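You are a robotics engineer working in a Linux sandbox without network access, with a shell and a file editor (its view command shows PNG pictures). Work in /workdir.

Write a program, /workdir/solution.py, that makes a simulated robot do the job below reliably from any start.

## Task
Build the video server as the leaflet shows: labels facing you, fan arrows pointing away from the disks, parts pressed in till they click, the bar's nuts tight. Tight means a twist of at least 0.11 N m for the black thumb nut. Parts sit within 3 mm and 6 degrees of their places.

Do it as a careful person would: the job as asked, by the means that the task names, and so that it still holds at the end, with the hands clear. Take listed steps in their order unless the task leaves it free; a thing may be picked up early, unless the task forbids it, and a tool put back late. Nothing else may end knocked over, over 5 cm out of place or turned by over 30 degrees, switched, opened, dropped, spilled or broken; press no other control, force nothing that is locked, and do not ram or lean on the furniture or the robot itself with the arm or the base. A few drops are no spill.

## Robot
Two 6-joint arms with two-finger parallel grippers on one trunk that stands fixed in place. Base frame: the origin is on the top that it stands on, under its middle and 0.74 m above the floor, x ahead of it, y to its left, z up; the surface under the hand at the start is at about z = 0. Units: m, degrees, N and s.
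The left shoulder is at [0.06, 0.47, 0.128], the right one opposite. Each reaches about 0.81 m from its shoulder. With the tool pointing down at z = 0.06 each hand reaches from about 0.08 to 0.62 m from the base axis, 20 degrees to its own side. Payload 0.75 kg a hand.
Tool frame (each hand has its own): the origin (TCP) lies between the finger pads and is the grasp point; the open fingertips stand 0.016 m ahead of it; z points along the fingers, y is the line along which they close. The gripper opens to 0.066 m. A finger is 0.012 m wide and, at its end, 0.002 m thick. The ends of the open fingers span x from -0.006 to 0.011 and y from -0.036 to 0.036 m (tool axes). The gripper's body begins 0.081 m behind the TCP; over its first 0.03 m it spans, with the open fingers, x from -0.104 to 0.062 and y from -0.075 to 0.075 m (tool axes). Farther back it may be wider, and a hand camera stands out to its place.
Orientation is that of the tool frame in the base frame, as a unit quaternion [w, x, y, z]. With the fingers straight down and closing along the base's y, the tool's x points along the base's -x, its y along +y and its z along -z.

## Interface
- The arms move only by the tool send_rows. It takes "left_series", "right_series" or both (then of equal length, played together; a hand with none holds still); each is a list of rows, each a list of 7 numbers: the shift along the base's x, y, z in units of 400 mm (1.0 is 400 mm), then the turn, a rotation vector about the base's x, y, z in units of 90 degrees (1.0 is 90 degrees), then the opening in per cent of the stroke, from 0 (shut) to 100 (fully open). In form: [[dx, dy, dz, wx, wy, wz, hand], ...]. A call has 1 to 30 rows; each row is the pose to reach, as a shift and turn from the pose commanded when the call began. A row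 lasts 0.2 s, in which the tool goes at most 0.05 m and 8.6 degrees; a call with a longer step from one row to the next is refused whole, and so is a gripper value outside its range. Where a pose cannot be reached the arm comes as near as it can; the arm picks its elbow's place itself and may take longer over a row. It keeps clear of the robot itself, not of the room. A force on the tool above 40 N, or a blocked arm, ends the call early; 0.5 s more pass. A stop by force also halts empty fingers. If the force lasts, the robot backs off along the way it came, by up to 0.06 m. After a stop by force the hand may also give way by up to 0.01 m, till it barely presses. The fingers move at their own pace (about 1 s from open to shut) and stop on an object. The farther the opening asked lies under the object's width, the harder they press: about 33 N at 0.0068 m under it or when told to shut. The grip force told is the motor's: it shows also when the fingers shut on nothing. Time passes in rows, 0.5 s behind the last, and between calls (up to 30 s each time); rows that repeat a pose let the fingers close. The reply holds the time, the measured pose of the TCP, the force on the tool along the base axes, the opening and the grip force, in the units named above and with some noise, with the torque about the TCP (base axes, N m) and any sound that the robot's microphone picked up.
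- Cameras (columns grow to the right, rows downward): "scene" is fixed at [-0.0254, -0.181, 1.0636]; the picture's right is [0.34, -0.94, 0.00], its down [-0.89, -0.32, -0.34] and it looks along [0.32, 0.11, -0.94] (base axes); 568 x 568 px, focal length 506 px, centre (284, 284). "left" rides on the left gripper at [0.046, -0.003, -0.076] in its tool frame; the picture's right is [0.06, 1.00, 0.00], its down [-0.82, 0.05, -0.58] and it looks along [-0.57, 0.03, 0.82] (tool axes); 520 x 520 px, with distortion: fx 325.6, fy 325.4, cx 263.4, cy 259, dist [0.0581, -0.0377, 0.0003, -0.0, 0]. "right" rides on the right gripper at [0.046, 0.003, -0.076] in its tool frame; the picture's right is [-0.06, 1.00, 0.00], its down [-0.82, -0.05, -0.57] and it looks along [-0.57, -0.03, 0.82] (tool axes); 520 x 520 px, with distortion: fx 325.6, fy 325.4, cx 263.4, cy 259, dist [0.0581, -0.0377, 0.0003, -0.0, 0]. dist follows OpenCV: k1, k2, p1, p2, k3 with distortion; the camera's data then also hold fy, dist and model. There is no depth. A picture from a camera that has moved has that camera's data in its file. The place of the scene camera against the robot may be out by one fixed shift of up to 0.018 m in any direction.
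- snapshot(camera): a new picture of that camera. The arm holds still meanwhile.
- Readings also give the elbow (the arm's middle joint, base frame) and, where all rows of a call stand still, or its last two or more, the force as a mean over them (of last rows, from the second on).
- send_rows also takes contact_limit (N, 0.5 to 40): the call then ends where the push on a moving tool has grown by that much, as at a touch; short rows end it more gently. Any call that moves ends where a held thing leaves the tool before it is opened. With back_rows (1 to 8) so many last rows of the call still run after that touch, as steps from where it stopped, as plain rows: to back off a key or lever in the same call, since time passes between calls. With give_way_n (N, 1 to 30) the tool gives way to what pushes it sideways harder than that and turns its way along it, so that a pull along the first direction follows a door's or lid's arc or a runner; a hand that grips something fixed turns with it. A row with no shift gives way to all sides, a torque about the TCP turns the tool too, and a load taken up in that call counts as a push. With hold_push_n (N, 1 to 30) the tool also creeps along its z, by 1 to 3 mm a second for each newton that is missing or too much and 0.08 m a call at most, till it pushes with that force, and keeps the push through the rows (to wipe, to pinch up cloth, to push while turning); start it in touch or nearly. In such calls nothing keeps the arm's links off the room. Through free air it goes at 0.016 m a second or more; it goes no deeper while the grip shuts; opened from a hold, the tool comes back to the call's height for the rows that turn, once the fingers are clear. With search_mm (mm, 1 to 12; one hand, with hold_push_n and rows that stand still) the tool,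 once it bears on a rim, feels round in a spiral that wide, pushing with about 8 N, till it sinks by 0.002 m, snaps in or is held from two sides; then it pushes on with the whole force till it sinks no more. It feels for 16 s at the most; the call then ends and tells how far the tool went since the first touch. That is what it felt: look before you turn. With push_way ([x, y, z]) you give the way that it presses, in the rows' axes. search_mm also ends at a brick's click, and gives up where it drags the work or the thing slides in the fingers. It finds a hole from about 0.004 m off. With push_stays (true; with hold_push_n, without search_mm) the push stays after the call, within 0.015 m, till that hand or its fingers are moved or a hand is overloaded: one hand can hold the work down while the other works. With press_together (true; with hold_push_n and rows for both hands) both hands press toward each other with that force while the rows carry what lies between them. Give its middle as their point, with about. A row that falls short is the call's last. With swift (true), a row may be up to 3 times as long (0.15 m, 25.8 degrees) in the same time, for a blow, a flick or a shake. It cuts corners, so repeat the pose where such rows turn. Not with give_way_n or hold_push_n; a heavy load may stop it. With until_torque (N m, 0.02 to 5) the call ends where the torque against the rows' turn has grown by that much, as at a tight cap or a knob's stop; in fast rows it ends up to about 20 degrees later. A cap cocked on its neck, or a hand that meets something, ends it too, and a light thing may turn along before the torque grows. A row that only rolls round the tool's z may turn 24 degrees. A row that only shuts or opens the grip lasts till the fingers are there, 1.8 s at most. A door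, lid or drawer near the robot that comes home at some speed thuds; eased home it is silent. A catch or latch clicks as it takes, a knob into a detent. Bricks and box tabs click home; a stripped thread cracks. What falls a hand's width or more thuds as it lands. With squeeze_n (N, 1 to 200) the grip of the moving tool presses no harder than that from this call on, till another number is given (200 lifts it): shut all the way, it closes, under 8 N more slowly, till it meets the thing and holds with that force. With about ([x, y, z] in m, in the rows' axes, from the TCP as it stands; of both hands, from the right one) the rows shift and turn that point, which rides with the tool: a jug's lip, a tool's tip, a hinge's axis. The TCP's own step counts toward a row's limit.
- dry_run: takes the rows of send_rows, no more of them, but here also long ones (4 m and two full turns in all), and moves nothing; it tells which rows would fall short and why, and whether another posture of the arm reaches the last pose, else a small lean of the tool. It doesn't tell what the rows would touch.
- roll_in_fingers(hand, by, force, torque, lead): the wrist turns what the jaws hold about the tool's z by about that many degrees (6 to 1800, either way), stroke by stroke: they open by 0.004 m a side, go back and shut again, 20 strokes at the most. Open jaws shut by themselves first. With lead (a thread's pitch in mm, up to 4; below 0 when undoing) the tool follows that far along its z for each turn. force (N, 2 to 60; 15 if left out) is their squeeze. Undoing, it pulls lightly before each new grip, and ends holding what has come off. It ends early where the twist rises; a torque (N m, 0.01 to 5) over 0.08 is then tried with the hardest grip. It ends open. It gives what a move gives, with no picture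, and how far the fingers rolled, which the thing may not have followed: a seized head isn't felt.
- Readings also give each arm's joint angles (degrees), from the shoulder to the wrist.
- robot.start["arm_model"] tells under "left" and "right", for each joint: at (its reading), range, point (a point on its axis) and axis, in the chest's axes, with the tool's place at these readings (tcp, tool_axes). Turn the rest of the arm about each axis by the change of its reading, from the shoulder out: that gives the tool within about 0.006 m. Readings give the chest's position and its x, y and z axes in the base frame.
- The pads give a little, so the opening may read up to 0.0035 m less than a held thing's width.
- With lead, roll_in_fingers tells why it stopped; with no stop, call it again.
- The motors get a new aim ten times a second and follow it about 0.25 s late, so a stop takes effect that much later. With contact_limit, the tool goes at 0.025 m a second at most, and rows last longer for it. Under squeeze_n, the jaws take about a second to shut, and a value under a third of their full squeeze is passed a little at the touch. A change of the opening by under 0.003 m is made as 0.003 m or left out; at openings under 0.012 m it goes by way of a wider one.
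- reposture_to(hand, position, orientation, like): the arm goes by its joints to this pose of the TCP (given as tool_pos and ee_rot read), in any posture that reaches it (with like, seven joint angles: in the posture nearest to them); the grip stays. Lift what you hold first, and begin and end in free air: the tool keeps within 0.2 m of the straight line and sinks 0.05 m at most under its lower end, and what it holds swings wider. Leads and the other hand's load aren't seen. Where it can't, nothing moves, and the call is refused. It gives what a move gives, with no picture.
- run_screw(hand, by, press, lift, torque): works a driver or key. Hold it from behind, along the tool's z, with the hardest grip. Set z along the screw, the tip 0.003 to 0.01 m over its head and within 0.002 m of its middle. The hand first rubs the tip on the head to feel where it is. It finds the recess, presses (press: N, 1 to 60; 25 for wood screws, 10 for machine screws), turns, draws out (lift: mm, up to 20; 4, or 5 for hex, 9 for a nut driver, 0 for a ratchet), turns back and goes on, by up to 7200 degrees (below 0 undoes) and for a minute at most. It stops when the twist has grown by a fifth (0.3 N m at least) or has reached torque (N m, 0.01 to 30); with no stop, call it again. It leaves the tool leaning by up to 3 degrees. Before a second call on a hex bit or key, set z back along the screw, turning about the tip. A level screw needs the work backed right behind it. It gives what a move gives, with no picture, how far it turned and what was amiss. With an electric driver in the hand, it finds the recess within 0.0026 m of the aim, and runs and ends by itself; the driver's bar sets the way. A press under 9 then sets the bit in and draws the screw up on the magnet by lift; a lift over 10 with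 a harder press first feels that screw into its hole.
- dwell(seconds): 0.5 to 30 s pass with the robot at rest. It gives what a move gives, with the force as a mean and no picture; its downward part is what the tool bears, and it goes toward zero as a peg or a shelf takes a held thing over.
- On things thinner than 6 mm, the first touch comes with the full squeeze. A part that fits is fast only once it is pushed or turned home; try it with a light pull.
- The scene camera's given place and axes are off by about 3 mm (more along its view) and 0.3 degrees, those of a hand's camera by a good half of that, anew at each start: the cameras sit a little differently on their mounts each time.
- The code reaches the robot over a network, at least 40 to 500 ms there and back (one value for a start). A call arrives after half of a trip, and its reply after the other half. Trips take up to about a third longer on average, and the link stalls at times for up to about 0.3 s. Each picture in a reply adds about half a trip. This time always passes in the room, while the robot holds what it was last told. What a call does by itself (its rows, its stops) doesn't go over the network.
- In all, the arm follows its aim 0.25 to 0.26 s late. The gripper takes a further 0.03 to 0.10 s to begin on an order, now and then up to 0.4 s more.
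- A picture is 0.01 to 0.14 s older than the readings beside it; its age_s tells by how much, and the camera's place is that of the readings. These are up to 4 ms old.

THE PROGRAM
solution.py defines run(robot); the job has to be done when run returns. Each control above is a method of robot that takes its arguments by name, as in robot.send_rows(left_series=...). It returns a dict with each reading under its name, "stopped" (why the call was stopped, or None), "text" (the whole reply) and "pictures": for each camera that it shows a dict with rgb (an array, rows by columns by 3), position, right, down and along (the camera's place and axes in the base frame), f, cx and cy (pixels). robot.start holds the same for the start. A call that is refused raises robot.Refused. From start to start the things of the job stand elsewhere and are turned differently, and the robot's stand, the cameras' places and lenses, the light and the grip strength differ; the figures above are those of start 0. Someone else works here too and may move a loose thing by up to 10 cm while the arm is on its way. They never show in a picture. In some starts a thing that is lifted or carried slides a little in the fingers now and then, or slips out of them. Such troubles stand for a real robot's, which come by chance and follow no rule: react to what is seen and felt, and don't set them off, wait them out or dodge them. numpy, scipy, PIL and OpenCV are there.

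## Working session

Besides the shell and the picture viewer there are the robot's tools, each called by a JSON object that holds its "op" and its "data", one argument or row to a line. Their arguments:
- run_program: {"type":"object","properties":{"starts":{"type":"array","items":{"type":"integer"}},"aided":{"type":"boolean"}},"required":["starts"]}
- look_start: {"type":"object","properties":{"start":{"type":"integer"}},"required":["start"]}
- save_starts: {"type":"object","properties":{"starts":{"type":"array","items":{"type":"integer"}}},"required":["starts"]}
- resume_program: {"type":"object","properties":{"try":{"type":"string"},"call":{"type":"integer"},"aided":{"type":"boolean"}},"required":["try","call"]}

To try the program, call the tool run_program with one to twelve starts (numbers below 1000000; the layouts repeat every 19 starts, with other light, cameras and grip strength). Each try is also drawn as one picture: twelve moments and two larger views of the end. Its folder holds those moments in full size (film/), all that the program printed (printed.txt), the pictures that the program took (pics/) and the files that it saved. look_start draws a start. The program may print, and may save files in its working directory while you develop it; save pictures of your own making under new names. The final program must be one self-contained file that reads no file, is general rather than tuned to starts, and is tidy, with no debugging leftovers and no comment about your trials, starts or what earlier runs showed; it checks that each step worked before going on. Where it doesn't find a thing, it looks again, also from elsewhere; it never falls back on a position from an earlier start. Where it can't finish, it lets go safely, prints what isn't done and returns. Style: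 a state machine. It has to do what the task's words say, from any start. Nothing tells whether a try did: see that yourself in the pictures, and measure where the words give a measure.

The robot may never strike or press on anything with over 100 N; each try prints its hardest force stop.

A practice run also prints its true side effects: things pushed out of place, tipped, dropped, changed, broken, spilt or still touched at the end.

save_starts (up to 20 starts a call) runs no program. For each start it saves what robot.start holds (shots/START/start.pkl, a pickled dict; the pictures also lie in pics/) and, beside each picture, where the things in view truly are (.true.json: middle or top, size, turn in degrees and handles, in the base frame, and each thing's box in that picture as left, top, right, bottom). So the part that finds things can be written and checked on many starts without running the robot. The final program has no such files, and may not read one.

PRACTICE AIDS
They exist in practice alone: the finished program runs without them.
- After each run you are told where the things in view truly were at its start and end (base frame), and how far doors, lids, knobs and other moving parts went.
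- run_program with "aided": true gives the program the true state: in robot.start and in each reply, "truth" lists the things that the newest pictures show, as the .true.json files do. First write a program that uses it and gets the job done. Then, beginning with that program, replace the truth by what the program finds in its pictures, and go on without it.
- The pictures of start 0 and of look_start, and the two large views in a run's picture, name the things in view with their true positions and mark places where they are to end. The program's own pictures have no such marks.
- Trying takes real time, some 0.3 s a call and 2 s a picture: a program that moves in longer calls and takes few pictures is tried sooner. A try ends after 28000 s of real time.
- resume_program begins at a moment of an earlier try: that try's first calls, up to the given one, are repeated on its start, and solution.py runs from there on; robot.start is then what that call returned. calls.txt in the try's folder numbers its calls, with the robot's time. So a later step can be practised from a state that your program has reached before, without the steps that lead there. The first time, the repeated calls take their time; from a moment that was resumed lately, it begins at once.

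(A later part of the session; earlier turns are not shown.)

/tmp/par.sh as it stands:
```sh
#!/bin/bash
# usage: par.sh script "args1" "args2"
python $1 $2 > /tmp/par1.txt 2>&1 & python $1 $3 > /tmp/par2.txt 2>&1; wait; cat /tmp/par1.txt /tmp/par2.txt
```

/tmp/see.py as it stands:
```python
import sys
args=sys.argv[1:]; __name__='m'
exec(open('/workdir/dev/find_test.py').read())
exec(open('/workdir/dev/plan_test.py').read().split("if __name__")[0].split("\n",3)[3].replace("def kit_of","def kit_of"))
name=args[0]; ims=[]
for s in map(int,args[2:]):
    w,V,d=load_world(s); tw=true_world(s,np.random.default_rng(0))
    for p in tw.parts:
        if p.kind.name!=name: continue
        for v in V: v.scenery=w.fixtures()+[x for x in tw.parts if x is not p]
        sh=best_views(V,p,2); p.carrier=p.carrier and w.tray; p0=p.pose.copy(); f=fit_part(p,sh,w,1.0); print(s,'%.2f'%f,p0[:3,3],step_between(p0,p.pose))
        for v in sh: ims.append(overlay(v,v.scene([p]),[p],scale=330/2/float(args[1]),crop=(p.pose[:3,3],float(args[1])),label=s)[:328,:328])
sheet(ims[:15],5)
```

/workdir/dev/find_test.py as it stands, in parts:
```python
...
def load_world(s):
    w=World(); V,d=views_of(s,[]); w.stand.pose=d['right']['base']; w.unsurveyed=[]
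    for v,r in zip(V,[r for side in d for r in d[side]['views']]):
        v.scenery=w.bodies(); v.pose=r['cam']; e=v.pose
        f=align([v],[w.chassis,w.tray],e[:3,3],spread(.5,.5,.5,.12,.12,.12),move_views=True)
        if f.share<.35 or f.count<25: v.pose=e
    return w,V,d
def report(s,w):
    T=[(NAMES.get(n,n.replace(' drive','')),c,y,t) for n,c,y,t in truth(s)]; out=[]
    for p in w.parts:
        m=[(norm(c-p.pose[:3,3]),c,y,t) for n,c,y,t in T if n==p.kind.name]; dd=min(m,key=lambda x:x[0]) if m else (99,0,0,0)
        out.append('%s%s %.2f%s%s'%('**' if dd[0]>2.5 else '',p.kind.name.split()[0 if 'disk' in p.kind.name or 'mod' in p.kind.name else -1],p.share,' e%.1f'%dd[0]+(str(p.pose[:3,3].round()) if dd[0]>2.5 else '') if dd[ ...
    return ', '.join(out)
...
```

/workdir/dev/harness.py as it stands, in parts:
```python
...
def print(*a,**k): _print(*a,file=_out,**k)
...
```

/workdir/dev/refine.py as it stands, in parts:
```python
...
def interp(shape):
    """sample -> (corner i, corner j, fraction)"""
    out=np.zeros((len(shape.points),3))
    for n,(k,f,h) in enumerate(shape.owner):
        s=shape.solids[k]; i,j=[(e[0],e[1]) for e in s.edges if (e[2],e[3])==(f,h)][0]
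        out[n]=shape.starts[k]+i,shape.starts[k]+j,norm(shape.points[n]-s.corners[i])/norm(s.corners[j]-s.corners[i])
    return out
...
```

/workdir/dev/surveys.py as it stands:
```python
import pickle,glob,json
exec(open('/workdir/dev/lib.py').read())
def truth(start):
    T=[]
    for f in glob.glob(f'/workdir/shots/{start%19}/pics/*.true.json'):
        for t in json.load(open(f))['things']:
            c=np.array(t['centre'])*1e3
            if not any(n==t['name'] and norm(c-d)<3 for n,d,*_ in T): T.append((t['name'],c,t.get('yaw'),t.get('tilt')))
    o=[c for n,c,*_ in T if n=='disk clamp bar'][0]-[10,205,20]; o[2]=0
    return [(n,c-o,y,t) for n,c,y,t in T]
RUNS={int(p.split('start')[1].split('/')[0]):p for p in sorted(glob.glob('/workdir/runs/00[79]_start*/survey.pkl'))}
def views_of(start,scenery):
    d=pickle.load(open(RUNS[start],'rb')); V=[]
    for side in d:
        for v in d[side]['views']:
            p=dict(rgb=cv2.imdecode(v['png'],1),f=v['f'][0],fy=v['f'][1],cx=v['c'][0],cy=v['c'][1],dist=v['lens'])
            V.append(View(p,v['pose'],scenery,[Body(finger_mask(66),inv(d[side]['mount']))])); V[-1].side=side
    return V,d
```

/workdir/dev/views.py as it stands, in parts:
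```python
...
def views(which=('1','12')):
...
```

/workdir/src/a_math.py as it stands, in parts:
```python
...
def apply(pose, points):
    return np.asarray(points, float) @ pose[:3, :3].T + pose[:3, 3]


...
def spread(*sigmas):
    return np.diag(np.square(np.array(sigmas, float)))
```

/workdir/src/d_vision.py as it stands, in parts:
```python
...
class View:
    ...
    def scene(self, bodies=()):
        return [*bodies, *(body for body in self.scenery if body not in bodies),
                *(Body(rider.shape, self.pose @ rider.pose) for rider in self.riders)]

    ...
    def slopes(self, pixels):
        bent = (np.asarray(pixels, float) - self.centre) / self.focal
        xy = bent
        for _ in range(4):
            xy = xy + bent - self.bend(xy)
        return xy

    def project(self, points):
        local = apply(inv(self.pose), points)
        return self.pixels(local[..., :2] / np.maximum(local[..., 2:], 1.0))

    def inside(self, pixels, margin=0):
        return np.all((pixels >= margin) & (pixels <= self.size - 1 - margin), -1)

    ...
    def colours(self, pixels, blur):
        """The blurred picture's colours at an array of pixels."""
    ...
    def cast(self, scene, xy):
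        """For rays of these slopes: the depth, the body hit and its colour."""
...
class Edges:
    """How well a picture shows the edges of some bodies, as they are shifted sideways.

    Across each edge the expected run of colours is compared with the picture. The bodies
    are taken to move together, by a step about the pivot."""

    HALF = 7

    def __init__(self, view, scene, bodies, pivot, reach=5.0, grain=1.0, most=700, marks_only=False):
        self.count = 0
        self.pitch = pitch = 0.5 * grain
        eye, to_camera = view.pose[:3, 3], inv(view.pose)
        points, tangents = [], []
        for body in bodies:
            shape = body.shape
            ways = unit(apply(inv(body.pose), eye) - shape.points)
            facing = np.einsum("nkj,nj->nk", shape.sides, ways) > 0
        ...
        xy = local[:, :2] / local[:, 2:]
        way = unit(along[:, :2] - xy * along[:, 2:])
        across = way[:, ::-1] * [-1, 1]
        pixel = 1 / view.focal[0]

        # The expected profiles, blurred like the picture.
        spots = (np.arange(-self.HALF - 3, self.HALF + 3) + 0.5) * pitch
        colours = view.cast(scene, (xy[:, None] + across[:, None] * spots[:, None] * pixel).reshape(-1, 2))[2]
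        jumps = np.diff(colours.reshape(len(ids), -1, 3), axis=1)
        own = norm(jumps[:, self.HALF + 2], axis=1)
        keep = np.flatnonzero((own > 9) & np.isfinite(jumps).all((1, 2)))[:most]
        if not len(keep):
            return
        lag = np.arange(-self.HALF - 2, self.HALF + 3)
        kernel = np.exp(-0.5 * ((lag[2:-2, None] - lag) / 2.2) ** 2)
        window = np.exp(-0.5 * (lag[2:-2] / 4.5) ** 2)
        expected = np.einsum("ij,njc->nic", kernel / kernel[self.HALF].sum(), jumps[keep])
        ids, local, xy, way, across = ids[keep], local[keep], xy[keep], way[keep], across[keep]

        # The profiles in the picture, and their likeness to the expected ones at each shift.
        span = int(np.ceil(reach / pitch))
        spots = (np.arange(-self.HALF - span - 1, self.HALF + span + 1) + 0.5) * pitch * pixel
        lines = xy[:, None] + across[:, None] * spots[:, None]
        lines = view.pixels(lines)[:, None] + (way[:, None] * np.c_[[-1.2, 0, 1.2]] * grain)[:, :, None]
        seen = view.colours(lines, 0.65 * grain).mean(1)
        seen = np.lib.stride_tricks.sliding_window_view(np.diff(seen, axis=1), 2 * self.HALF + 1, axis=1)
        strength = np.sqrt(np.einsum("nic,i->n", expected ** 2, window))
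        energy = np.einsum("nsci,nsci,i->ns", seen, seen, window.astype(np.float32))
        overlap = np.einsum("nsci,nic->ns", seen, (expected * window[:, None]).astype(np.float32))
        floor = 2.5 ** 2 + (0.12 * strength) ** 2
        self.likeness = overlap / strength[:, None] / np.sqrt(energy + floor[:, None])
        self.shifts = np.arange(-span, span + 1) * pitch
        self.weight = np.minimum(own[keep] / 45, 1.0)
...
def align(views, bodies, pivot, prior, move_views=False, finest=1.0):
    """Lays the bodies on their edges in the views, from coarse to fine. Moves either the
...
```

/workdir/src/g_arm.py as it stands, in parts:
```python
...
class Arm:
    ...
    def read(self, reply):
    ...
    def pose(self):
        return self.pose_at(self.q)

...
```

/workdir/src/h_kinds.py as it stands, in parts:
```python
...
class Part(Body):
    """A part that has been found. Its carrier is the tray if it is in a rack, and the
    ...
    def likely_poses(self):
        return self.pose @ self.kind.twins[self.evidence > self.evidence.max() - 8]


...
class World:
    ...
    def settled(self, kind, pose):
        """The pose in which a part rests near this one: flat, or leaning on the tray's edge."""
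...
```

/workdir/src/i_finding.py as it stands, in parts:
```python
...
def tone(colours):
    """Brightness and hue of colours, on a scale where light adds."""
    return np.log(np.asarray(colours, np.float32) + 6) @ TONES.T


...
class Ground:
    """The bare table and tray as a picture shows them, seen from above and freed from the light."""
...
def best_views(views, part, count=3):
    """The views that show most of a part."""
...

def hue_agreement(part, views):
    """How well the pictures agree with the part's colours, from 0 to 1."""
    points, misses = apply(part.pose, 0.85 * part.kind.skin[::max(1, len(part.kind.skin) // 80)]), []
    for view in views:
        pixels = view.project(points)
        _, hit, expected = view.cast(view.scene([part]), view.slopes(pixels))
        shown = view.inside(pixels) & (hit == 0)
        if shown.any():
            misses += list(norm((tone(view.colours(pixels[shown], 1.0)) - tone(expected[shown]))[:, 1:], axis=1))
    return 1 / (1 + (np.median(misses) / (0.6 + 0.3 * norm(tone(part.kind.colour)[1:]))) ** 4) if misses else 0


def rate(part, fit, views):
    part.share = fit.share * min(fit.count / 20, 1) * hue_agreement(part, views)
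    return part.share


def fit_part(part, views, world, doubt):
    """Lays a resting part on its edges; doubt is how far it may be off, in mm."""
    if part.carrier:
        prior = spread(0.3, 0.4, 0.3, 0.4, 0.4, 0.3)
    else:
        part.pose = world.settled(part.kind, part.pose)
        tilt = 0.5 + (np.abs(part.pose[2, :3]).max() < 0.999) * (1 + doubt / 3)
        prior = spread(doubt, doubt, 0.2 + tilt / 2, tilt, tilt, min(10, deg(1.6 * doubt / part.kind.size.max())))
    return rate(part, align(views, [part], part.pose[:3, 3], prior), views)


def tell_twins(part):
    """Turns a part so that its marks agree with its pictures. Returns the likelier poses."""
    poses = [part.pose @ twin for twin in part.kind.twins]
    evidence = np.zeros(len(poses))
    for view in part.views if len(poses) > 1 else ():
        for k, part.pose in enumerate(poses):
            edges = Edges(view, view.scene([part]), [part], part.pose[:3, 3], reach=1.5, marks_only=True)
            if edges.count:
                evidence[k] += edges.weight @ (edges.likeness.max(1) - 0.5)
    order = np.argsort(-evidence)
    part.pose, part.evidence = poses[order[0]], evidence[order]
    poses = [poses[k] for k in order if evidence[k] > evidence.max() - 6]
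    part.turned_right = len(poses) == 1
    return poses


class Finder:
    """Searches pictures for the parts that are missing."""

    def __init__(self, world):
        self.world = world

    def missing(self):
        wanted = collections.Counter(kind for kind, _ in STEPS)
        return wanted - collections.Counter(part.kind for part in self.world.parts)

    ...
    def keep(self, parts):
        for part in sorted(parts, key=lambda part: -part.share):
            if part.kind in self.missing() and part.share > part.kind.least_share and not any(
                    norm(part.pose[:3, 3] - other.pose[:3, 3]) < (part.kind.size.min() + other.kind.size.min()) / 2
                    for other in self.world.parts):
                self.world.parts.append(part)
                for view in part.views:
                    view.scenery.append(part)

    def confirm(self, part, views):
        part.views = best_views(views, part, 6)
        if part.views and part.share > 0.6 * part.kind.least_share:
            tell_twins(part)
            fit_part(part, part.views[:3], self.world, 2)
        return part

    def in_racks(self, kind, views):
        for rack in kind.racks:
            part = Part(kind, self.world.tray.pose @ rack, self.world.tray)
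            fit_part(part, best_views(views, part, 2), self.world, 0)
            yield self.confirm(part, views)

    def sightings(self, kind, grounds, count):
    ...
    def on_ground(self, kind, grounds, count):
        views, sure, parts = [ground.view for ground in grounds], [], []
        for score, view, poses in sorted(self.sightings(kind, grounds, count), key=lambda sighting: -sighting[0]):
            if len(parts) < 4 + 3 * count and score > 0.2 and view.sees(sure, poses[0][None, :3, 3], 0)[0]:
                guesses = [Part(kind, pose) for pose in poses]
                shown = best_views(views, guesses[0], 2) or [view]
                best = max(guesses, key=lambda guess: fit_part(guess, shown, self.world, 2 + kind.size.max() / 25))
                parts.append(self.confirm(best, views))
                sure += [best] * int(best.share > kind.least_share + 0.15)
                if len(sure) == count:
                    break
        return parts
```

```bash
cd /workdir; python - <<'E'
s=open('src/i_finding.py').read()
a=s.index('def hue_agreement'); b=s.index('def rate(')
s=s[:a]+'''def hue_agreement(part, views):
    """How well the pictures agree with the colours of the part's top, from 0 to 1."""
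    points, misses = apply(part.pose, 0.9 * part.kind.skin), []
    points = points[points[:, 2] > np.interp(0.75, (0, 1), (points[:, 2].min(), points[:, 2].max()))]
    for view in views:
        pixels = view.project(points[::max(1, len(points) // 60)])
        _, hit, expected = view.cast(view.scene([part]), view.slopes(pixels))
        shown = view.inside(pixels) & (hit == 0)
        if shown.any():
            seen, hue = tone(view.colours(pixels[shown], 1.0))[:, 1:], tone(expected[shown])[:, 1:]
            strength = np.clip((seen * hue).sum(1) / ((hue * hue).sum(1) + 1e-6), 0.5, 1.3)
            misses += list(norm(seen - strength[:, None] * hue, axis=1))
    return 1 / (1 + (np.median(misses) / (0.6 + 0.15 * norm(tone(part.kind.colour)[1:]))) ** 4) if misses else 0


'''+s[b:]
a=s.index('def tell_twins'); b=s.index('class Finder')
s=s[:a]+'''def read_marks(part, view):
    """Adds what a view shows of the part's marks, and turns the part to its likeliest twin pose."""
    twins = part.kind.twins
    poses = part.pose @ twins
    for k, part.pose in enumerate(poses if len(twins) > 1 else ()):
        edges = Edges(view, view.scene([part]), [part], part.pose[:3, 3], reach=1.5, marks_only=True)
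        if edges.count:
            part.evidence[k] += edges.weight @ (edges.likeness.max(1) - 0.5)
    best = part.evidence.argmax()
    part.pose = poses[best]
    part.evidence = part.evidence[[np.abs(twins - twins[best] @ twin).sum((1, 2)).argmin() for twin in twins]]


'''+s[b:]
s=s.replace('''            tell_twins(part)
''','''            for view in part.views:
                read_marks(part, view)
''')
open('src/i_finding.py','w').write(s)
s=open('dev/find_test.py').read()
s=s.replace("'' if p.turned_right else '?',p.evidence[0]-p.evidence[1])","'' if len(p.likely_poses())==1 else '?',p.evidence[0]-p.evidence[1:].max())")
open('dev/find_test.py','w').write(s)
E
/tmp/par.sh dev/find_test.py "0 1 2 3 4 5" "6 7 8 9 10 12"
```

```text
0 cpu 8.9 memory 0.60 [?6], memory 0.60 [10], card 0.66 [35], red 0.71 [114], yellow 0.77 [121], green 0.69 [62], blue 0.70 [123], disk 0.96, power 0.98 [162], sink 0.70, fan 0.85 e1.8 [?0], **fan 0.82 e2.7[ -72. -388.   18.] [?0], nut 0.91 e1.7, nut 0.90, pin 0.93, pin 0.92 MISSING []
1 cpu 11.5 memory 0.66 [23], memory 0.60 [10], card 0.51 [13], red 0.74 [136], yellow 0.67 [52], green 0.72 [83], blue 0.57 [86], disk 0.98, power 0.79 [?0], sink 0.67, fan 0.87 [129], fan 0.67 [115], nut 0.90, nut 0.86, pin 0.94, pin 0.85 MISSING []
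2 cpu 11.5 memory 0.68 [50], memory 0.60 [31], card 0.70 [47], red 0.67 [157], yellow 0.58 [52], green 0.71 [80], blue 0.59 [88], disk 0.97, power 0.80 [25], sink 0.69, fan 0.81 e2.4 [?0], nut 0.92, nut 0.78, **pin 0.98 e144.0[ 203. -418.    6.], pin 0.98 MISSING ['case fan']
3 cpu 11.5 memory 0.64 [23], memory 0.47 [9], card 0.51 [9], red 0.64 [204], yellow 0.58 [48], green 0.79 [111], blue 0.53 [127], disk 0.98, power 0.80 e2.0 [23], sink 0.82, fan 0.79 e1.5 [51], nut 0.92, nut 0.88, pin 0.94 e1.9 MISSING ['push pin', 'case fan']
4 cpu 13.5 memory 0.60 [18], memory 0.49 [11], card 0.53 [17], red 0.65 [194], yellow 0.44 [49], green 0.81 [104], blue 0.61 [103], disk 0.97, power 0.95 [84], nut 0.93, nut 0.86 MISSING ['heat sink', 'push pin', 'push pin', 'case fan', 'case fan']
5 cpu 11.0 memory 0.80 [19], memory 0.63 [8], card 0.61 [23], red 0.73 [173], yellow 0.51 [53], green 0.73 [133], blue 0.63 [78], disk 0.99, power 0.96 [?3], sink 0.76, **fan 0.70 e2.5[  37. -415.   15.] [?0], fan 0.66 e2.2 [?0], nut 0.89, nut 0.86, **pin 0.98 e314.9[ 184. -369.    6.], pin 0.91 MISSING []
6 cpu 9.1 memory 0.86 [25], memory 0.81 [?0], card 0.71 [25], red 0.76 [140], yellow 0.69 [56], green 0.73 [82], blue 0.59 [90], disk 0.99, power 0.81 [39], fan 0.94 e2.3 [157], **fan 0.79 e3.0[-117. -411.   18.] [?0], nut 0.97, nut 0.85 e1.8, pin 0.88 MISSING ['heat sink', 'push pin']
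7 cpu 11.0 memory 0.64 [24], memory 0.49 [11], card 0.56 [19], red 0.65 [199], yellow 0.49 [53], green 0.82 [116], blue 0.61 [103], disk 0.98, power 0.81 e2.2 [81], sink 0.78, fan 0.85 e1.8 [?0], nut 0.89, nut 0.87, pin 0.91, pin 0.91 MISSING ['case fan']
8 cpu 8.5 memory 0.70 [?0], memory 0.61 [?2], card 0.55 [34], red 0.65 [211], yellow 0.56 [47], green 0.79 [104], blue 0.55 [128], disk 0.99, power 0.75 [38], fan 0.76 [156], nut 0.93, pin 0.92 MISSING ['heat sink', 'push pin', 'case fan', 'thumb nut']
9 cpu 8.1 memory 0.72 [?8], memory 0.65 [8], card 0.71 [41], red 0.73 [122], yellow 0.75 [118], green 0.73 [68], blue 0.72 [153], disk 1.00, power 0.93 [183], sink 0.83, fan 0.90 e2.2 [104], **fan 0.86 e2.7[  31. -442.   11.] [?0], nut 0.92, nut 0.86, pin 0.97, pin 0.96 MISSING []
10 cpu 8.7 memory 0.71 [?5], memory 0.57 [?3], card 0.55 [31], red 0.72 [135], yellow 0.66 [51], green 0.73 [84], blue 0.67 [99], disk 0.99, power 0.92 [194], sink 0.82, fan 0.89 [158], fan 0.86 e1.8 [?0], nut 0.94 e1.8, nut 0.77, **pin 0.89 e99.0[  99. -324.   14.] MISSING ['push pin']
12 cpu 8.4 memory 0.84 [22], memory 0.78 [?0], card 0.66 [20], red 0.71 [110], yellow 0.75 [120], green 0.70 [51], blue 0.71 [119], disk 0.99, power 0.93 [113], fan 0.86 e1.9 [?0], fan 0.84 e1.7 [?0], nut 0.80, **pin 0.98 e99.0[  60. -454.    7.], **pin 0.93 e99.0[ 167. -406.    6.] MISSING ['heat sink', 'thumb nut']
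```

```bash
cd /workdir; python /tmp/see.py "heat sink" 75 4 6 8 12 3; cp v/a.png v/b.png;  python /tmp/see.py "case fan" 80 2 3 4 7 8
```

```text
4 0.82 [ 129. -205.   22.] [ 1.22  0.07  0.5  -0.14  0.74 -0.03]
6 0.79 [ 130. -205.   22.] [ 0.3   0.42  0.42  0.07  0.44 -0.01]
8 0.83 [ 128. -238.   22.] [-0.07  0.81  1.28 -0.37 -0.19 -0.07]
12 0.81 [ 130. -205.   22.] [0.35 0.15 0.14 0.01 0.49 0.04]
3 0.82 [ 130. -205.   22.] [ 0.26  0.1   0.32 -0.03  0.84 -0.01]
2 0.45 [-139.     -2.     18.62] [-0.33 -0.09  0.57 -1.95 -1.28 -1.36]
2 0.36 [-124.  -365.    20.5] [ 0.29 -0.15 -0.3   0.7  -0.82 -8.14]
3 0.73 [ 285.  -280.    12.5] [ 0.72 -0.54 -0.4   0.28  0.12 -0.29]
3 0.73 [  35. -205.   38.] [ 0.96  0.22  1.21 -0.29 -0.84  0.57]
4 0.44 [ 198.   -254.     16.82] [ 0.38  0.1  -0.5   3.03  3.3   5.88]
4 0.69 [  35. -205.   38.] [ 1.09  0.23  1.48 -0.28 -0.94  0.54]
7 0.57 [-121.  -376.    20.5] [-0.56 -0.82 -0.81 -0.31 -0.89 -6.4 ]
7 0.46 [138.   62.   20.5] [-0.49  0.8  -0.76  0.13  0.43  1.04]
8 0.70 [ -55. -205.   38.] [ 0.63  0.07  1.78 -0.71 -1.17  0.23]
8 0.42 [-112.  -373.    20.5] [-0.91  0.6  -0.53  0.72 -0.14 -6.34]
```

View /workdir/v/b.png

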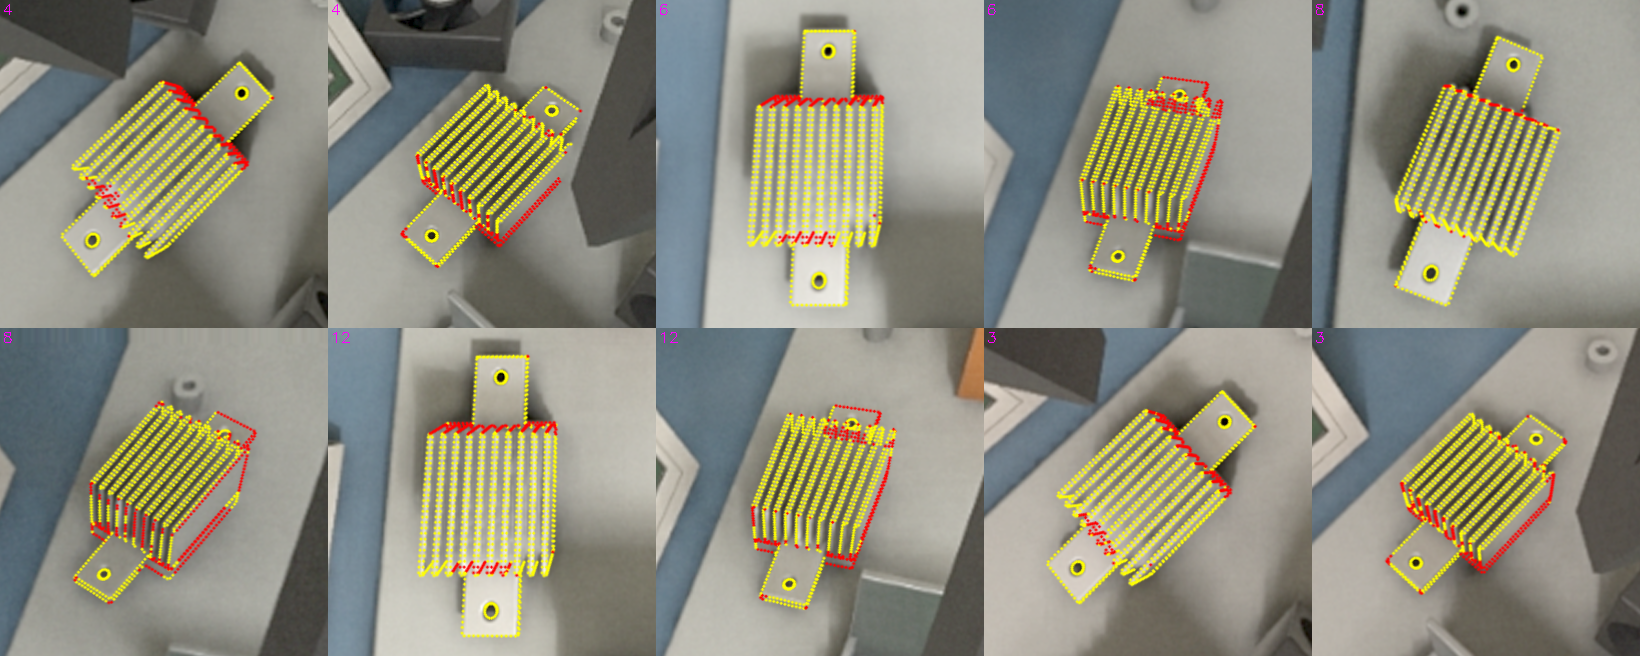

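View /workdir/v/a.png

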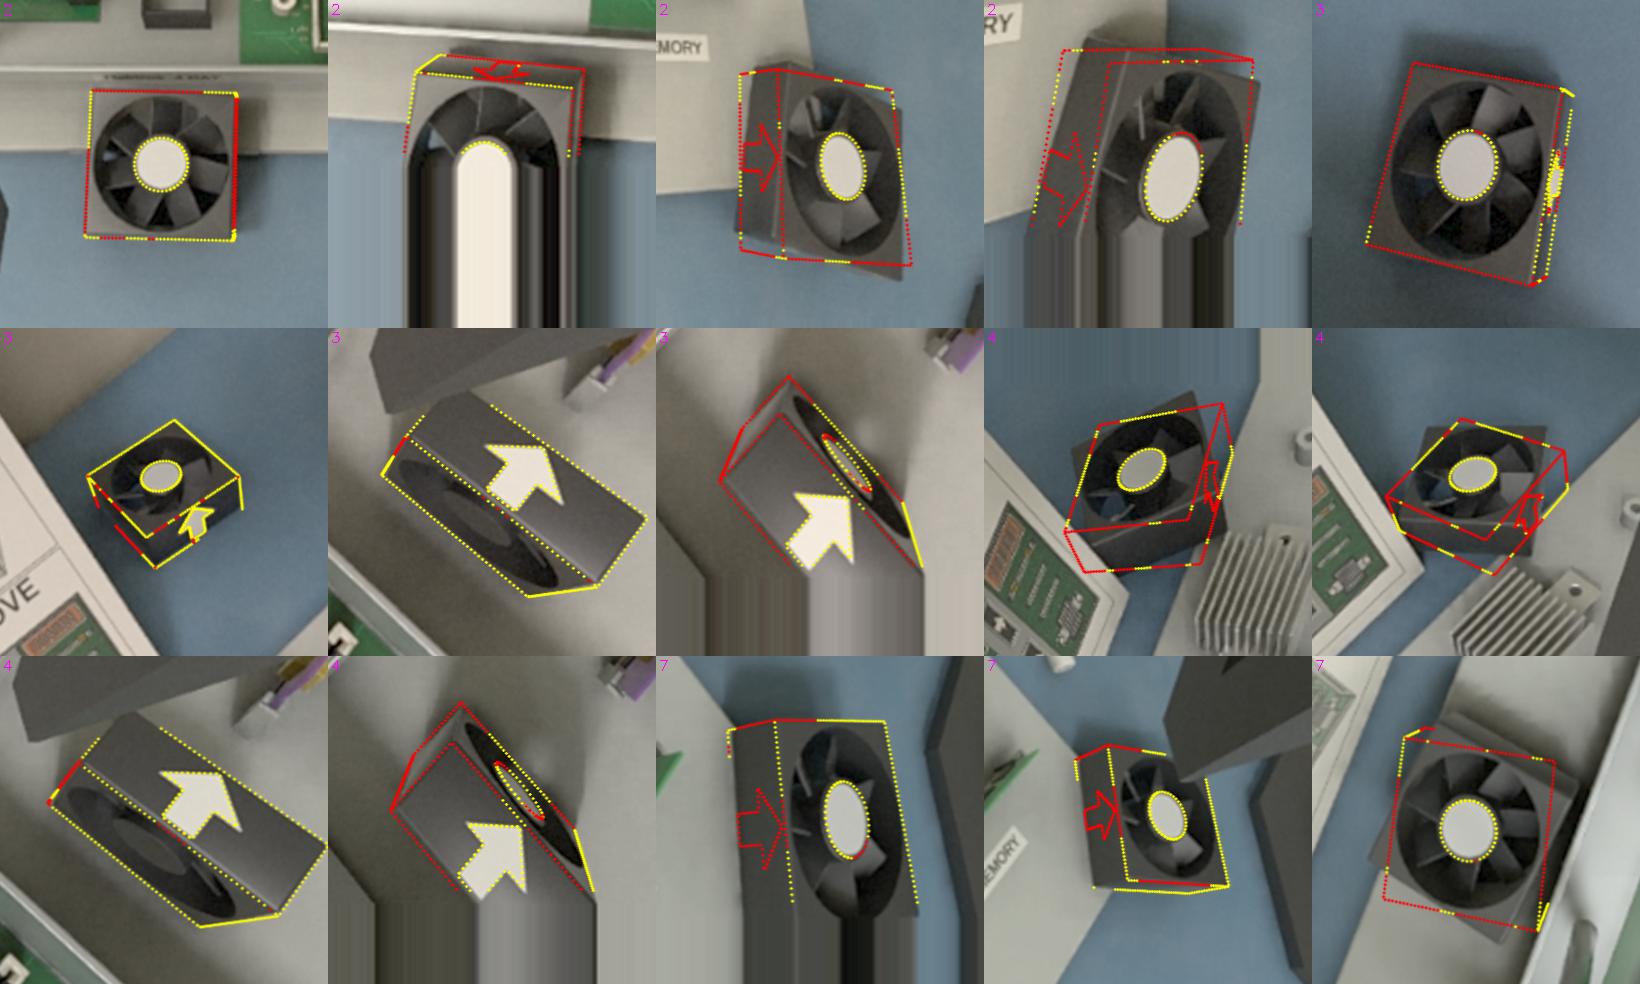

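```bash
cd /workdir; cat > /tmp/dbg2.py <<'E'
import sys
args=sys.argv[1:]
__name__='m'
exec(open('/workdir/dev/find_test.py').read())
K={k.name:k for k,_ in STEPS}; kind=K[args[0]]
for s in map(int,args[1:]):
    w,V,d=load_world(s); F=Finder(w)
    for k in F.missing(): F.keep(F.in_racks(k,V))
    G=[Ground(v,w) for v in V]
    T=[c for n,c,y,t in truth(s) if n.replace('black ','')==kind.name]; print(s,T)
    S=sorted(F.sightings(kind,G,2 if kind is not HEAT_SINK else 1),key=lambda x:-x[0])
    for k,(score,view,poses) in enumerate(S):
        dist=min([norm(poses[0][:3,3]-c) for c in T]+[999])
        if dist<40 or k<4:
            gs=[Part(kind,p.copy()) for p in poses]; shown=best_views(V,gs[0],2) or [view]
            print('  ',k,'%.2f'%score,V.index(view),'d %.0f'%dist,poses[0][:3,3].round(),[('%.2f'%fit_part(g,shown,w,2+kind.size.max()/25),np.abs(g.pose[2,:3]).argmax().item(),'%.1f'%min([norm(g.pose[:3,3]-c) for c in T]+[999])) for g in gs])
E
python /tmp/dbg2.py "heat sink" 4 6 8 12; python /tmp/dbg2.py "case fan" 2 3 4 7 8
```

```text
4 [array([ 129., -205.,   22.])]
   0 1.13 9 d 9 [ 132. -203.   14.] [('0.39', 2, '7.1')]
   1 1.13 9 d 2 [ 131. -204.   22.] [('0.38', 2, '7.1')]
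   2 0.63 1 d 9 [ 132. -207.   14.] [('0.39', 2, '7.1')]
   3 0.63 1 d 1 [ 130. -205.   22.] [('0.37', 2, '7.0')]
   4 0.49 2 d 2 [ 131. -205.   22.] [('0.38', 2, '7.1')]
   8 0.27 1 d 12 [ 138. -205.   14.] [('0.83', 2, '1.2')]
   9 0.27 1 d 7 [ 136. -203.   22.] [('0.83', 2, '1.2')]
6 [array([ 130., -205.,   22.])]
   0 1.23 9 d 9 [ 132. -203.   14.] [('0.34', 2, '6.0')]
   1 1.23 9 d 1 [ 131. -204.   22.] [('0.30', 2, '5.6')]
   2 0.51 1 d 69 [ 145. -138.   14.] [('0.12', 2, '70.6')]
   3 0.51 1 d 69 [ 143. -137.   22.] [('0.12', 2, '70.1')]
   4 0.43 1 d 9 [ 132. -209.   14.] [('0.31', 2, '5.7')]
   5 0.43 1 d 1 [ 130. -206.   22.] [('0.32', 2, '4.5')]
   10 0.31 2 d 10 [ 132. -211.   14.] [('0.28', 2, '5.2')]
   11 0.31 2 d 1 [ 131. -206.   22.] [('0.29', 2, '4.8')]
8 [array([ 128., -238.,   22.])]
   0 1.27 9 d 8 [ 127. -237.   14.] [('0.22', 2, '18.9')]
   1 1.27 9 d 0 [ 128. -238.   22.] [('0.22', 2, '18.9')]
12 [array([ 130., -205.,   22.])]
   0 1.17 9 d 9 [ 132. -203.   14.] [('0.35', 2, '5.9')]
   1 1.17 9 d 1 [ 131. -204.   22.] [('0.27', 2, '5.4')]
   2 0.53 1 d 9 [ 132. -209.   14.] [('0.31', 2, '5.6')]
   3 0.53 1 d 1 [ 130. -206.   22.] [('0.35', 2, '3.9')]
   4 0.32 2 d 10 [ 132. -211.   14.] [('0.26', 2, '5.0')]
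   5 0.32 2 d 1 [ 131. -206.   22.] [('0.29', 2, '4.6')]
2 [array([-139.,   -2.,   19.]), array([-124., -365.,   21.])]
   0 0.51 5 d 24 [-123. -349.   38.] [('0.28', 2, '23.7'), ('0.71', 1, '1.8'), ('0.39', 2, '23.4')]
   1 0.44 4 d 4 [-120. -363.   21.] [('0.71', 1, '1.7'), ('0.70', 1, '1.6'), ('0.70', 1, '1.4'), ('0.24', 2, '37.0'), ('0.29', 2, '23.5')]
   2 0.40 16 d 11 [-144.    5.   13.] [('0.47', 1, '2.8'), ('0.34', 1, '11.1'), ('0.27', 2, '30.4'), ('0.30', 1, '8.4'), ('0.32', 2, '35.3'), ('0.33', 2, '34.7')]
   3 0.32 15 d 340 [-33. 320.  38.] [('0.11', 2, '333.1'), ('0.20', 2, '342.6'), ('0.13', 2, '334.1'), ('0.28', 1, '337.1'), ('0.19', 1, '332.6'), ('0.26', 1, '337.4')]
   8 0.30 3 d 14 [-133.  -14.   21.] [('0.44', 1, '16.5'), ('0.46', 1, '19.5'), ('0.46', 1, '9.6'), ('0.43', 2, '33.7'), ('0.47', 2, '18.7'), ('0.48', 2, '14.0')]
3 [array([ 285., -280.,   13.]), array([  35., -205.,   38.])]
   0 0.63 3 d 24 [  19. -187.   38.] [('0.23', 2, '13.0'), ('0.34', 1, '19.7'), ('0.21', 2, '28.2'), ('0.21', 2, '28.3'), ('0.18', 1, '19.7'), ('0.39', 1, '24.2')]
   1 0.41 9 d 15 [ 283. -295.   13.] [('0.54', 1, '7.0'), ('0.29', 2, '20.1'), ('0.53', 1, '5.8'), ('0.29', 2, '20.1'), ('0.45', 1, '10.6'), ('0.25', 2, '22.3')]
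   2 0.40 1 d 2 [ 287. -280.   13.] [('0.54', 1, '3.6'), ('0.52', 1, '5.1'), ('0.23', 2, '42.5')]
   3 0.37 14 d 498 [ 17. 293.  38.] [('0.25', 2, '490.9'), ('0.20', 2, '509.5'), ('0.28', 2, '470.1'), ('0.29', 1, '478.4')]
   4 0.30 5 d 25 [  18. -186.   38.] [('0.21', 2, '26.3'), ('0.22', 2, '27.6'), ('0.24', 2, '22.8'), ('0.32', 1, '34.4'), ('0.17', 1, '42.6'), ('0.36', 1, '35.9')]
4 [array([ 198., -254.,   18.]), array([  35., -205.,   38.])]
   0 0.63 3 d 23 [  21. -187.   38.] [('0.27', 2, '16.3'), ('0.20', 2, '27.0'), ('0.20', 2, '27.0'), ('0.24', 1, '19.0'), ('0.54', 1, '25.0'), ('0.18', 1, '20.6')]
   1 0.38 9 d 22 [ 201. -275.   13.] [('0.33', 1, '18.8'), ('0.57', 1, '24.2'), ('0.43', 1, '15.6'), ('0.34', 2, '20.6'), ('0.42', 2, '20.7'), ('0.38', 2, '24.3')]
   2 0.32 12 d 485 [119. 273.  38.] [('0.31', 2, '491.6'), ('0.28', 2, '492.5'), ('0.29', 2, '490.1'), ('0.27', 1, '504.9'), ('0.21', 1, '498.0')]
   3 0.31 7 d 39 [ 214. -288.   30.] [('0.10', 2, '28.8'), ('0.15', 2, '39.2'), ('0.12', 2, '29.0'), ('0.67', 1, '25.6'), ('0.55', 1, '23.6'), ('0.46', 1, '24.7')]
   4 0.29 5 d 33 [  14. -180.   38.] [('0.10', 2, '35.5'), ('0.20', 2, '26.6'), ('0.21', 2, '27.8'), ('0.19', 1, '38.2'), ('0.39', 1, '34.9'), ('0.19', 1, '43.7')]
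7 [array([-121., -376.,   21.]), array([138.,  62.,  21.])]
   0 0.44 11 d 17 [121.  61.  21.] [('0.49', 1, '7.4'), ('0.40', 2, '30.6'), ('0.17', 2, '46.2'), ('0.15', 2, '56.1')]
   1 0.39 5 d 28 [-111. -357.   38.] [('0.28', 2, '26.4'), ('0.21', 2, '27.9'), ('0.30', 2, '42.5'), ('0.79', 1, '2.1'), ('0.70', 1, '8.5')]
   2 0.39 0 d 50 [111.  24.  38.] [('0.23', 2, '33.4'), ('0.14', 2, '43.2'), ('0.23', 2, '32.9'), ('0.19', 1, '50.4')]
   3 0.37 4 d 10 [-119. -381.   13.] [('0.71', 1, '2.4'), ('0.24', 2, '41.0'), ('0.68', 1, '2.8'), ('0.65', 1, '6.5'), ('0.17', 2, '47.7'), ('0.15', 2, '60.5')]
8 [array([ -55., -205.,   38.]), array([-112., -373.,   21.])]
   0 0.59 10 d 15 [ -57. -190.   38.] [('0.69', 2, '1.9'), ('0.69', 2, '1.9'), ('0.69', 2, '1.9'), ('0.25', 1, '24.4')]
   1 0.55 3 d 18 [ -61. -188.   38.] [('0.69', 2, '1.9'), ('0.69', 2, '2.0'), ('0.69', 2, '1.9'), ('0.27', 1, '23.6')]
   2 0.37 14 d 503 [ 18. 293.  38.] [('0.27', 2, '497.1'), ('0.26', 2, '477.9'), ('0.27', 2, '477.9'), ('0.32', 1, '478.7')]
   3 0.34 3 d 15 [ -99. -366.   21.] [('0.78', 1, '2.3'), ('0.40', 1, '4.4'), ('0.77', 1, '2.4'), ('0.25', 2, '32.5'), ('0.27', 2, '42.7'), ('0.23', 2, '32.6')]
   4 0.33 5 d 28 [-105. -352.   38.] [('0.20', 2, '30.4'), ('0.26', 2, '34.9'), ('0.37', 1, '38.5'), ('0.25', 2, '40.7'), ('0.77', 1, '1.9'), ('0.78', 1, '1.9')]
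```

```bash
cd /workdir; python - <<'E'
s=open('src/i_finding.py').read()
a=s.index('def fit_part'); b=s.index('def read_marks')
s=s[:a]+'''def fit_part(part, views, world, *doubts):
    """Lays a resting part on its edges, trying each doubt: how far it may be off, in mm."""
    start, results = part.pose if part.carrier else world.settled(part.kind, part.pose), []
    for doubt in doubts:
        tilt = 0.5 + (np.abs(start[2, :3]).max() < 0.999) * (1 + doubt / 3)
        prior = spread(doubt, doubt, 0.2 + tilt / 2, tilt, tilt, min(10, deg(1.6 * doubt / part.kind.size.max())))
        part.pose = start
        fit = align(views, [part], start[:3, 3], spread(0.3, 0.4, 0.3, 0.4, 0.4, 0.3) if part.carrier else prior)
        results.append((rate(part, fit, views), part.pose))
    part.share, part.pose = max(results, key=lambda result: result[0])
    return part.share


'''+s[b:]
s=s.replace("fit_part(part, part.views[:3], self.world, 2)","fit_part(part, part.views[:3], self.world, 1, 2.5)")
s=s.replace("fit_part(guess, shown, self.world, 2 + kind.size.max() / 25))","fit_part(guess, shown, self.world, doubt))")
s=s.replace('''        views, sure, parts = [ground.view for ground in grounds], [], []
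''','''        views, sure, parts = [ground.view for ground in grounds], [], []
        doubt = 1 if kind is HEAT_SINK else 2 + kind.size.max() / 25
''')
open('src/i_finding.py','w').write(s)
s=open('src/d_vision.py').read()
s=s.replace('''        jumps = np.diff(colours.reshape(len(ids), -1, 3), axis=1)''','''        jumps = np.diff(colours.reshape(len(ids), -1, 3), axis=1) @ self.VIVID''')
s=s.replace('''        seen = view.colours(lines, 0.65 * grain).mean(1)''','''        seen = view.colours(lines, 0.65 * grain).mean(1) @ self.VIVID''')
s=s.replace('''    HALF = 7
''','''    HALF = 7
    VIVID = (np.eye(3) + float(os.environ.get("VIV", 0)) * (np.eye(3) - 1 / 3)).astype(np.float32)
''')
open('src/d_vision.py','w').write(s)
E
for v in 0 1.5; do echo VIV $v; VIV=$v /tmp/par.sh dev/find_test.py "0 2 3 4" "6 7 8 12" | sed 's/ \[[?0-9]*\]//g'; done
```

```text
VIV 0
0 cpu 9.3 memory 0.60, memory 0.60, card 0.66, red 0.71, yellow 0.77, green 0.69, blue 0.70, disk 0.96, power 0.98, sink 0.70, fan 0.85 e1.8, **fan 0.82 e2.6[ -72. -388.   18.], nut 0.92 e1.8, nut 0.90, pin 0.93, pin 0.92 MISSING
2 cpu 13.6 memory 0.68, memory 0.60, card 0.70, red 0.67, yellow 0.58, green 0.71, blue 0.59, disk 0.97, power 0.80, sink 0.71, fan 0.81 e2.4, nut 0.93, nut 0.80, **pin 0.98 e144.0[ 203. -418.    6.], pin 0.98 MISSING ['case fan']
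3 cpu 12.5 memory 0.64, memory 0.47, card 0.51, red 0.64, yellow 0.58, green 0.79, blue 0.53, disk 0.98, power 0.80 e2.0, sink 0.83, fan 0.80, nut 0.93, nut 0.89, pin 0.94 e1.9 MISSING ['push pin', 'case fan']
4 cpu 12.7 memory 0.60, memory 0.49, card 0.53, red 0.65, yellow 0.44, green 0.81, blue 0.61, disk 0.97, power 0.95, sink 0.83, nut 0.93, nut 0.87 MISSING ['push pin', 'push pin', 'case fan', 'case fan']
6 cpu 9.0 memory 0.86, memory 0.81, card 0.71, red 0.76, yellow 0.69, green 0.73, blue 0.59, disk 0.99, power 0.81, sink 0.82, fan 0.94 e2.3, **fan 0.79 e3.1[-117. -411.   18.], nut 0.97, nut 0.85 e1.8, pin 0.88 MISSING ['push pin']
7 cpu 11.3 memory 0.64, memory 0.49, card 0.56, red 0.65, yellow 0.49, green 0.82, blue 0.61, disk 0.98, power 0.81 e2.2, sink 0.78, fan 0.85 e1.8, nut 0.89, nut 0.87, pin 0.91, pin 0.91 MISSING ['case fan']
8 cpu 10.1 memory 0.70, memory 0.61, card 0.55, red 0.65, yellow 0.56, green 0.79, blue 0.55, disk 0.99, power 0.75, sink 0.72, fan 0.76, nut 0.93, pin 0.92, pin 0.85 MISSING ['case fan', 'thumb nut']
12 cpu 7.8 memory 0.84, memory 0.78, card 0.66, red 0.71, yellow 0.75, green 0.70, blue 0.71, disk 0.99, power 0.93, sink 0.82, fan 0.87 e1.9, fan 0.85 e1.9, **nut 0.83 e546.9[ 147. -232.   17.], nut 0.80, **pin 0.98 e99.0[  60. -454.    7.], **pin 0.93 e99.0[ 167. -406.    6.] MISSING
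VIV 1.5
0 cpu 10.2 memory 0.63, memory 0.61, card 0.82, red 0.84, yellow 0.94, green 0.73, blue 0.79, disk 0.96, power 1.00, sink 0.74, fan 0.85, fan 0.83 e2.5, nut 0.95 e1.7, nut 0.91, pin 0.94 MISSING ['push pin']
2 cpu 13.2 memory 0.78, memory 0.70, card 0.72, red 0.80, yellow 0.98, green 0.78, blue 0.71, disk 0.97, power 0.97, sink 0.72, fan 0.84 e2.2, fan 0.65 e1.9, nut 0.92, nut 0.80, pin 0.98, **pin 0.98 e143.9[ 203. -418.    6.] MISSING
3 cpu 13.2 memory 0.57, memory 0.50, card 0.62, red 0.73, yellow 0.76 e1.9, green 0.83, blue 0.63, disk 0.97, power 0.97 e2.0, sink 0.83, fan 0.77, nut 0.95, nut 0.92, pin 0.94 e1.8 MISSING ['push pin', 'case fan']
4 cpu 11.6 memory 0.56, memory 0.51, card 0.68, red 0.75, yellow 0.83, green 0.86, blue 0.66, disk 0.97, power 1.00, sink 0.83, nut 0.93, nut 0.88 MISSING ['push pin', 'push pin', 'case fan', 'case fan']
6 cpu 9.8 memory 0.91, memory 0.90, card 0.81, red 0.87, yellow 0.92, green 0.78, blue 0.74, disk 0.99, power 0.85, sink 0.82, fan 0.95 e2.2, **fan 0.74 e4.7[-120. -416.   14.], nut 0.97, nut 0.87 e1.7, pin 0.90 MISSING ['push pin']
7 cpu 11.0 memory 0.56, memory 0.52, card 0.70, red 0.75, yellow 0.90, green 0.87, blue 0.65, disk 0.98, power 0.94 e2.1, sink 0.80, fan 0.87 e1.8, nut 0.90, nut 0.89, pin 0.91, pin 0.91 MISSING ['case fan']
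8 cpu 10.3 memory 0.74, memory 0.62, card 0.70, red 0.75, yellow 0.76 e1.7, green 0.82, blue 0.64, disk 0.99, power 0.83, sink 0.69, fan 0.77, nut 0.93, pin 0.92 MISSING ['push pin', 'case fan', 'thumb nut']
12 cpu 8.7 memory 0.92, memory 0.87, card 0.78, red 0.84, yellow 0.94, green 0.70, blue 0.79, disk 0.99, power 0.99, sink 0.83, fan 0.90 e2.0, fan 0.86 e1.7, **nut 0.82 e547.2[ 147. -233.   17.], nut 0.81, **pin 0.98 e99.0[  60. -454.    7.], **pin 0.93 e99.0[ 167. -406.    6.] MISSING
```

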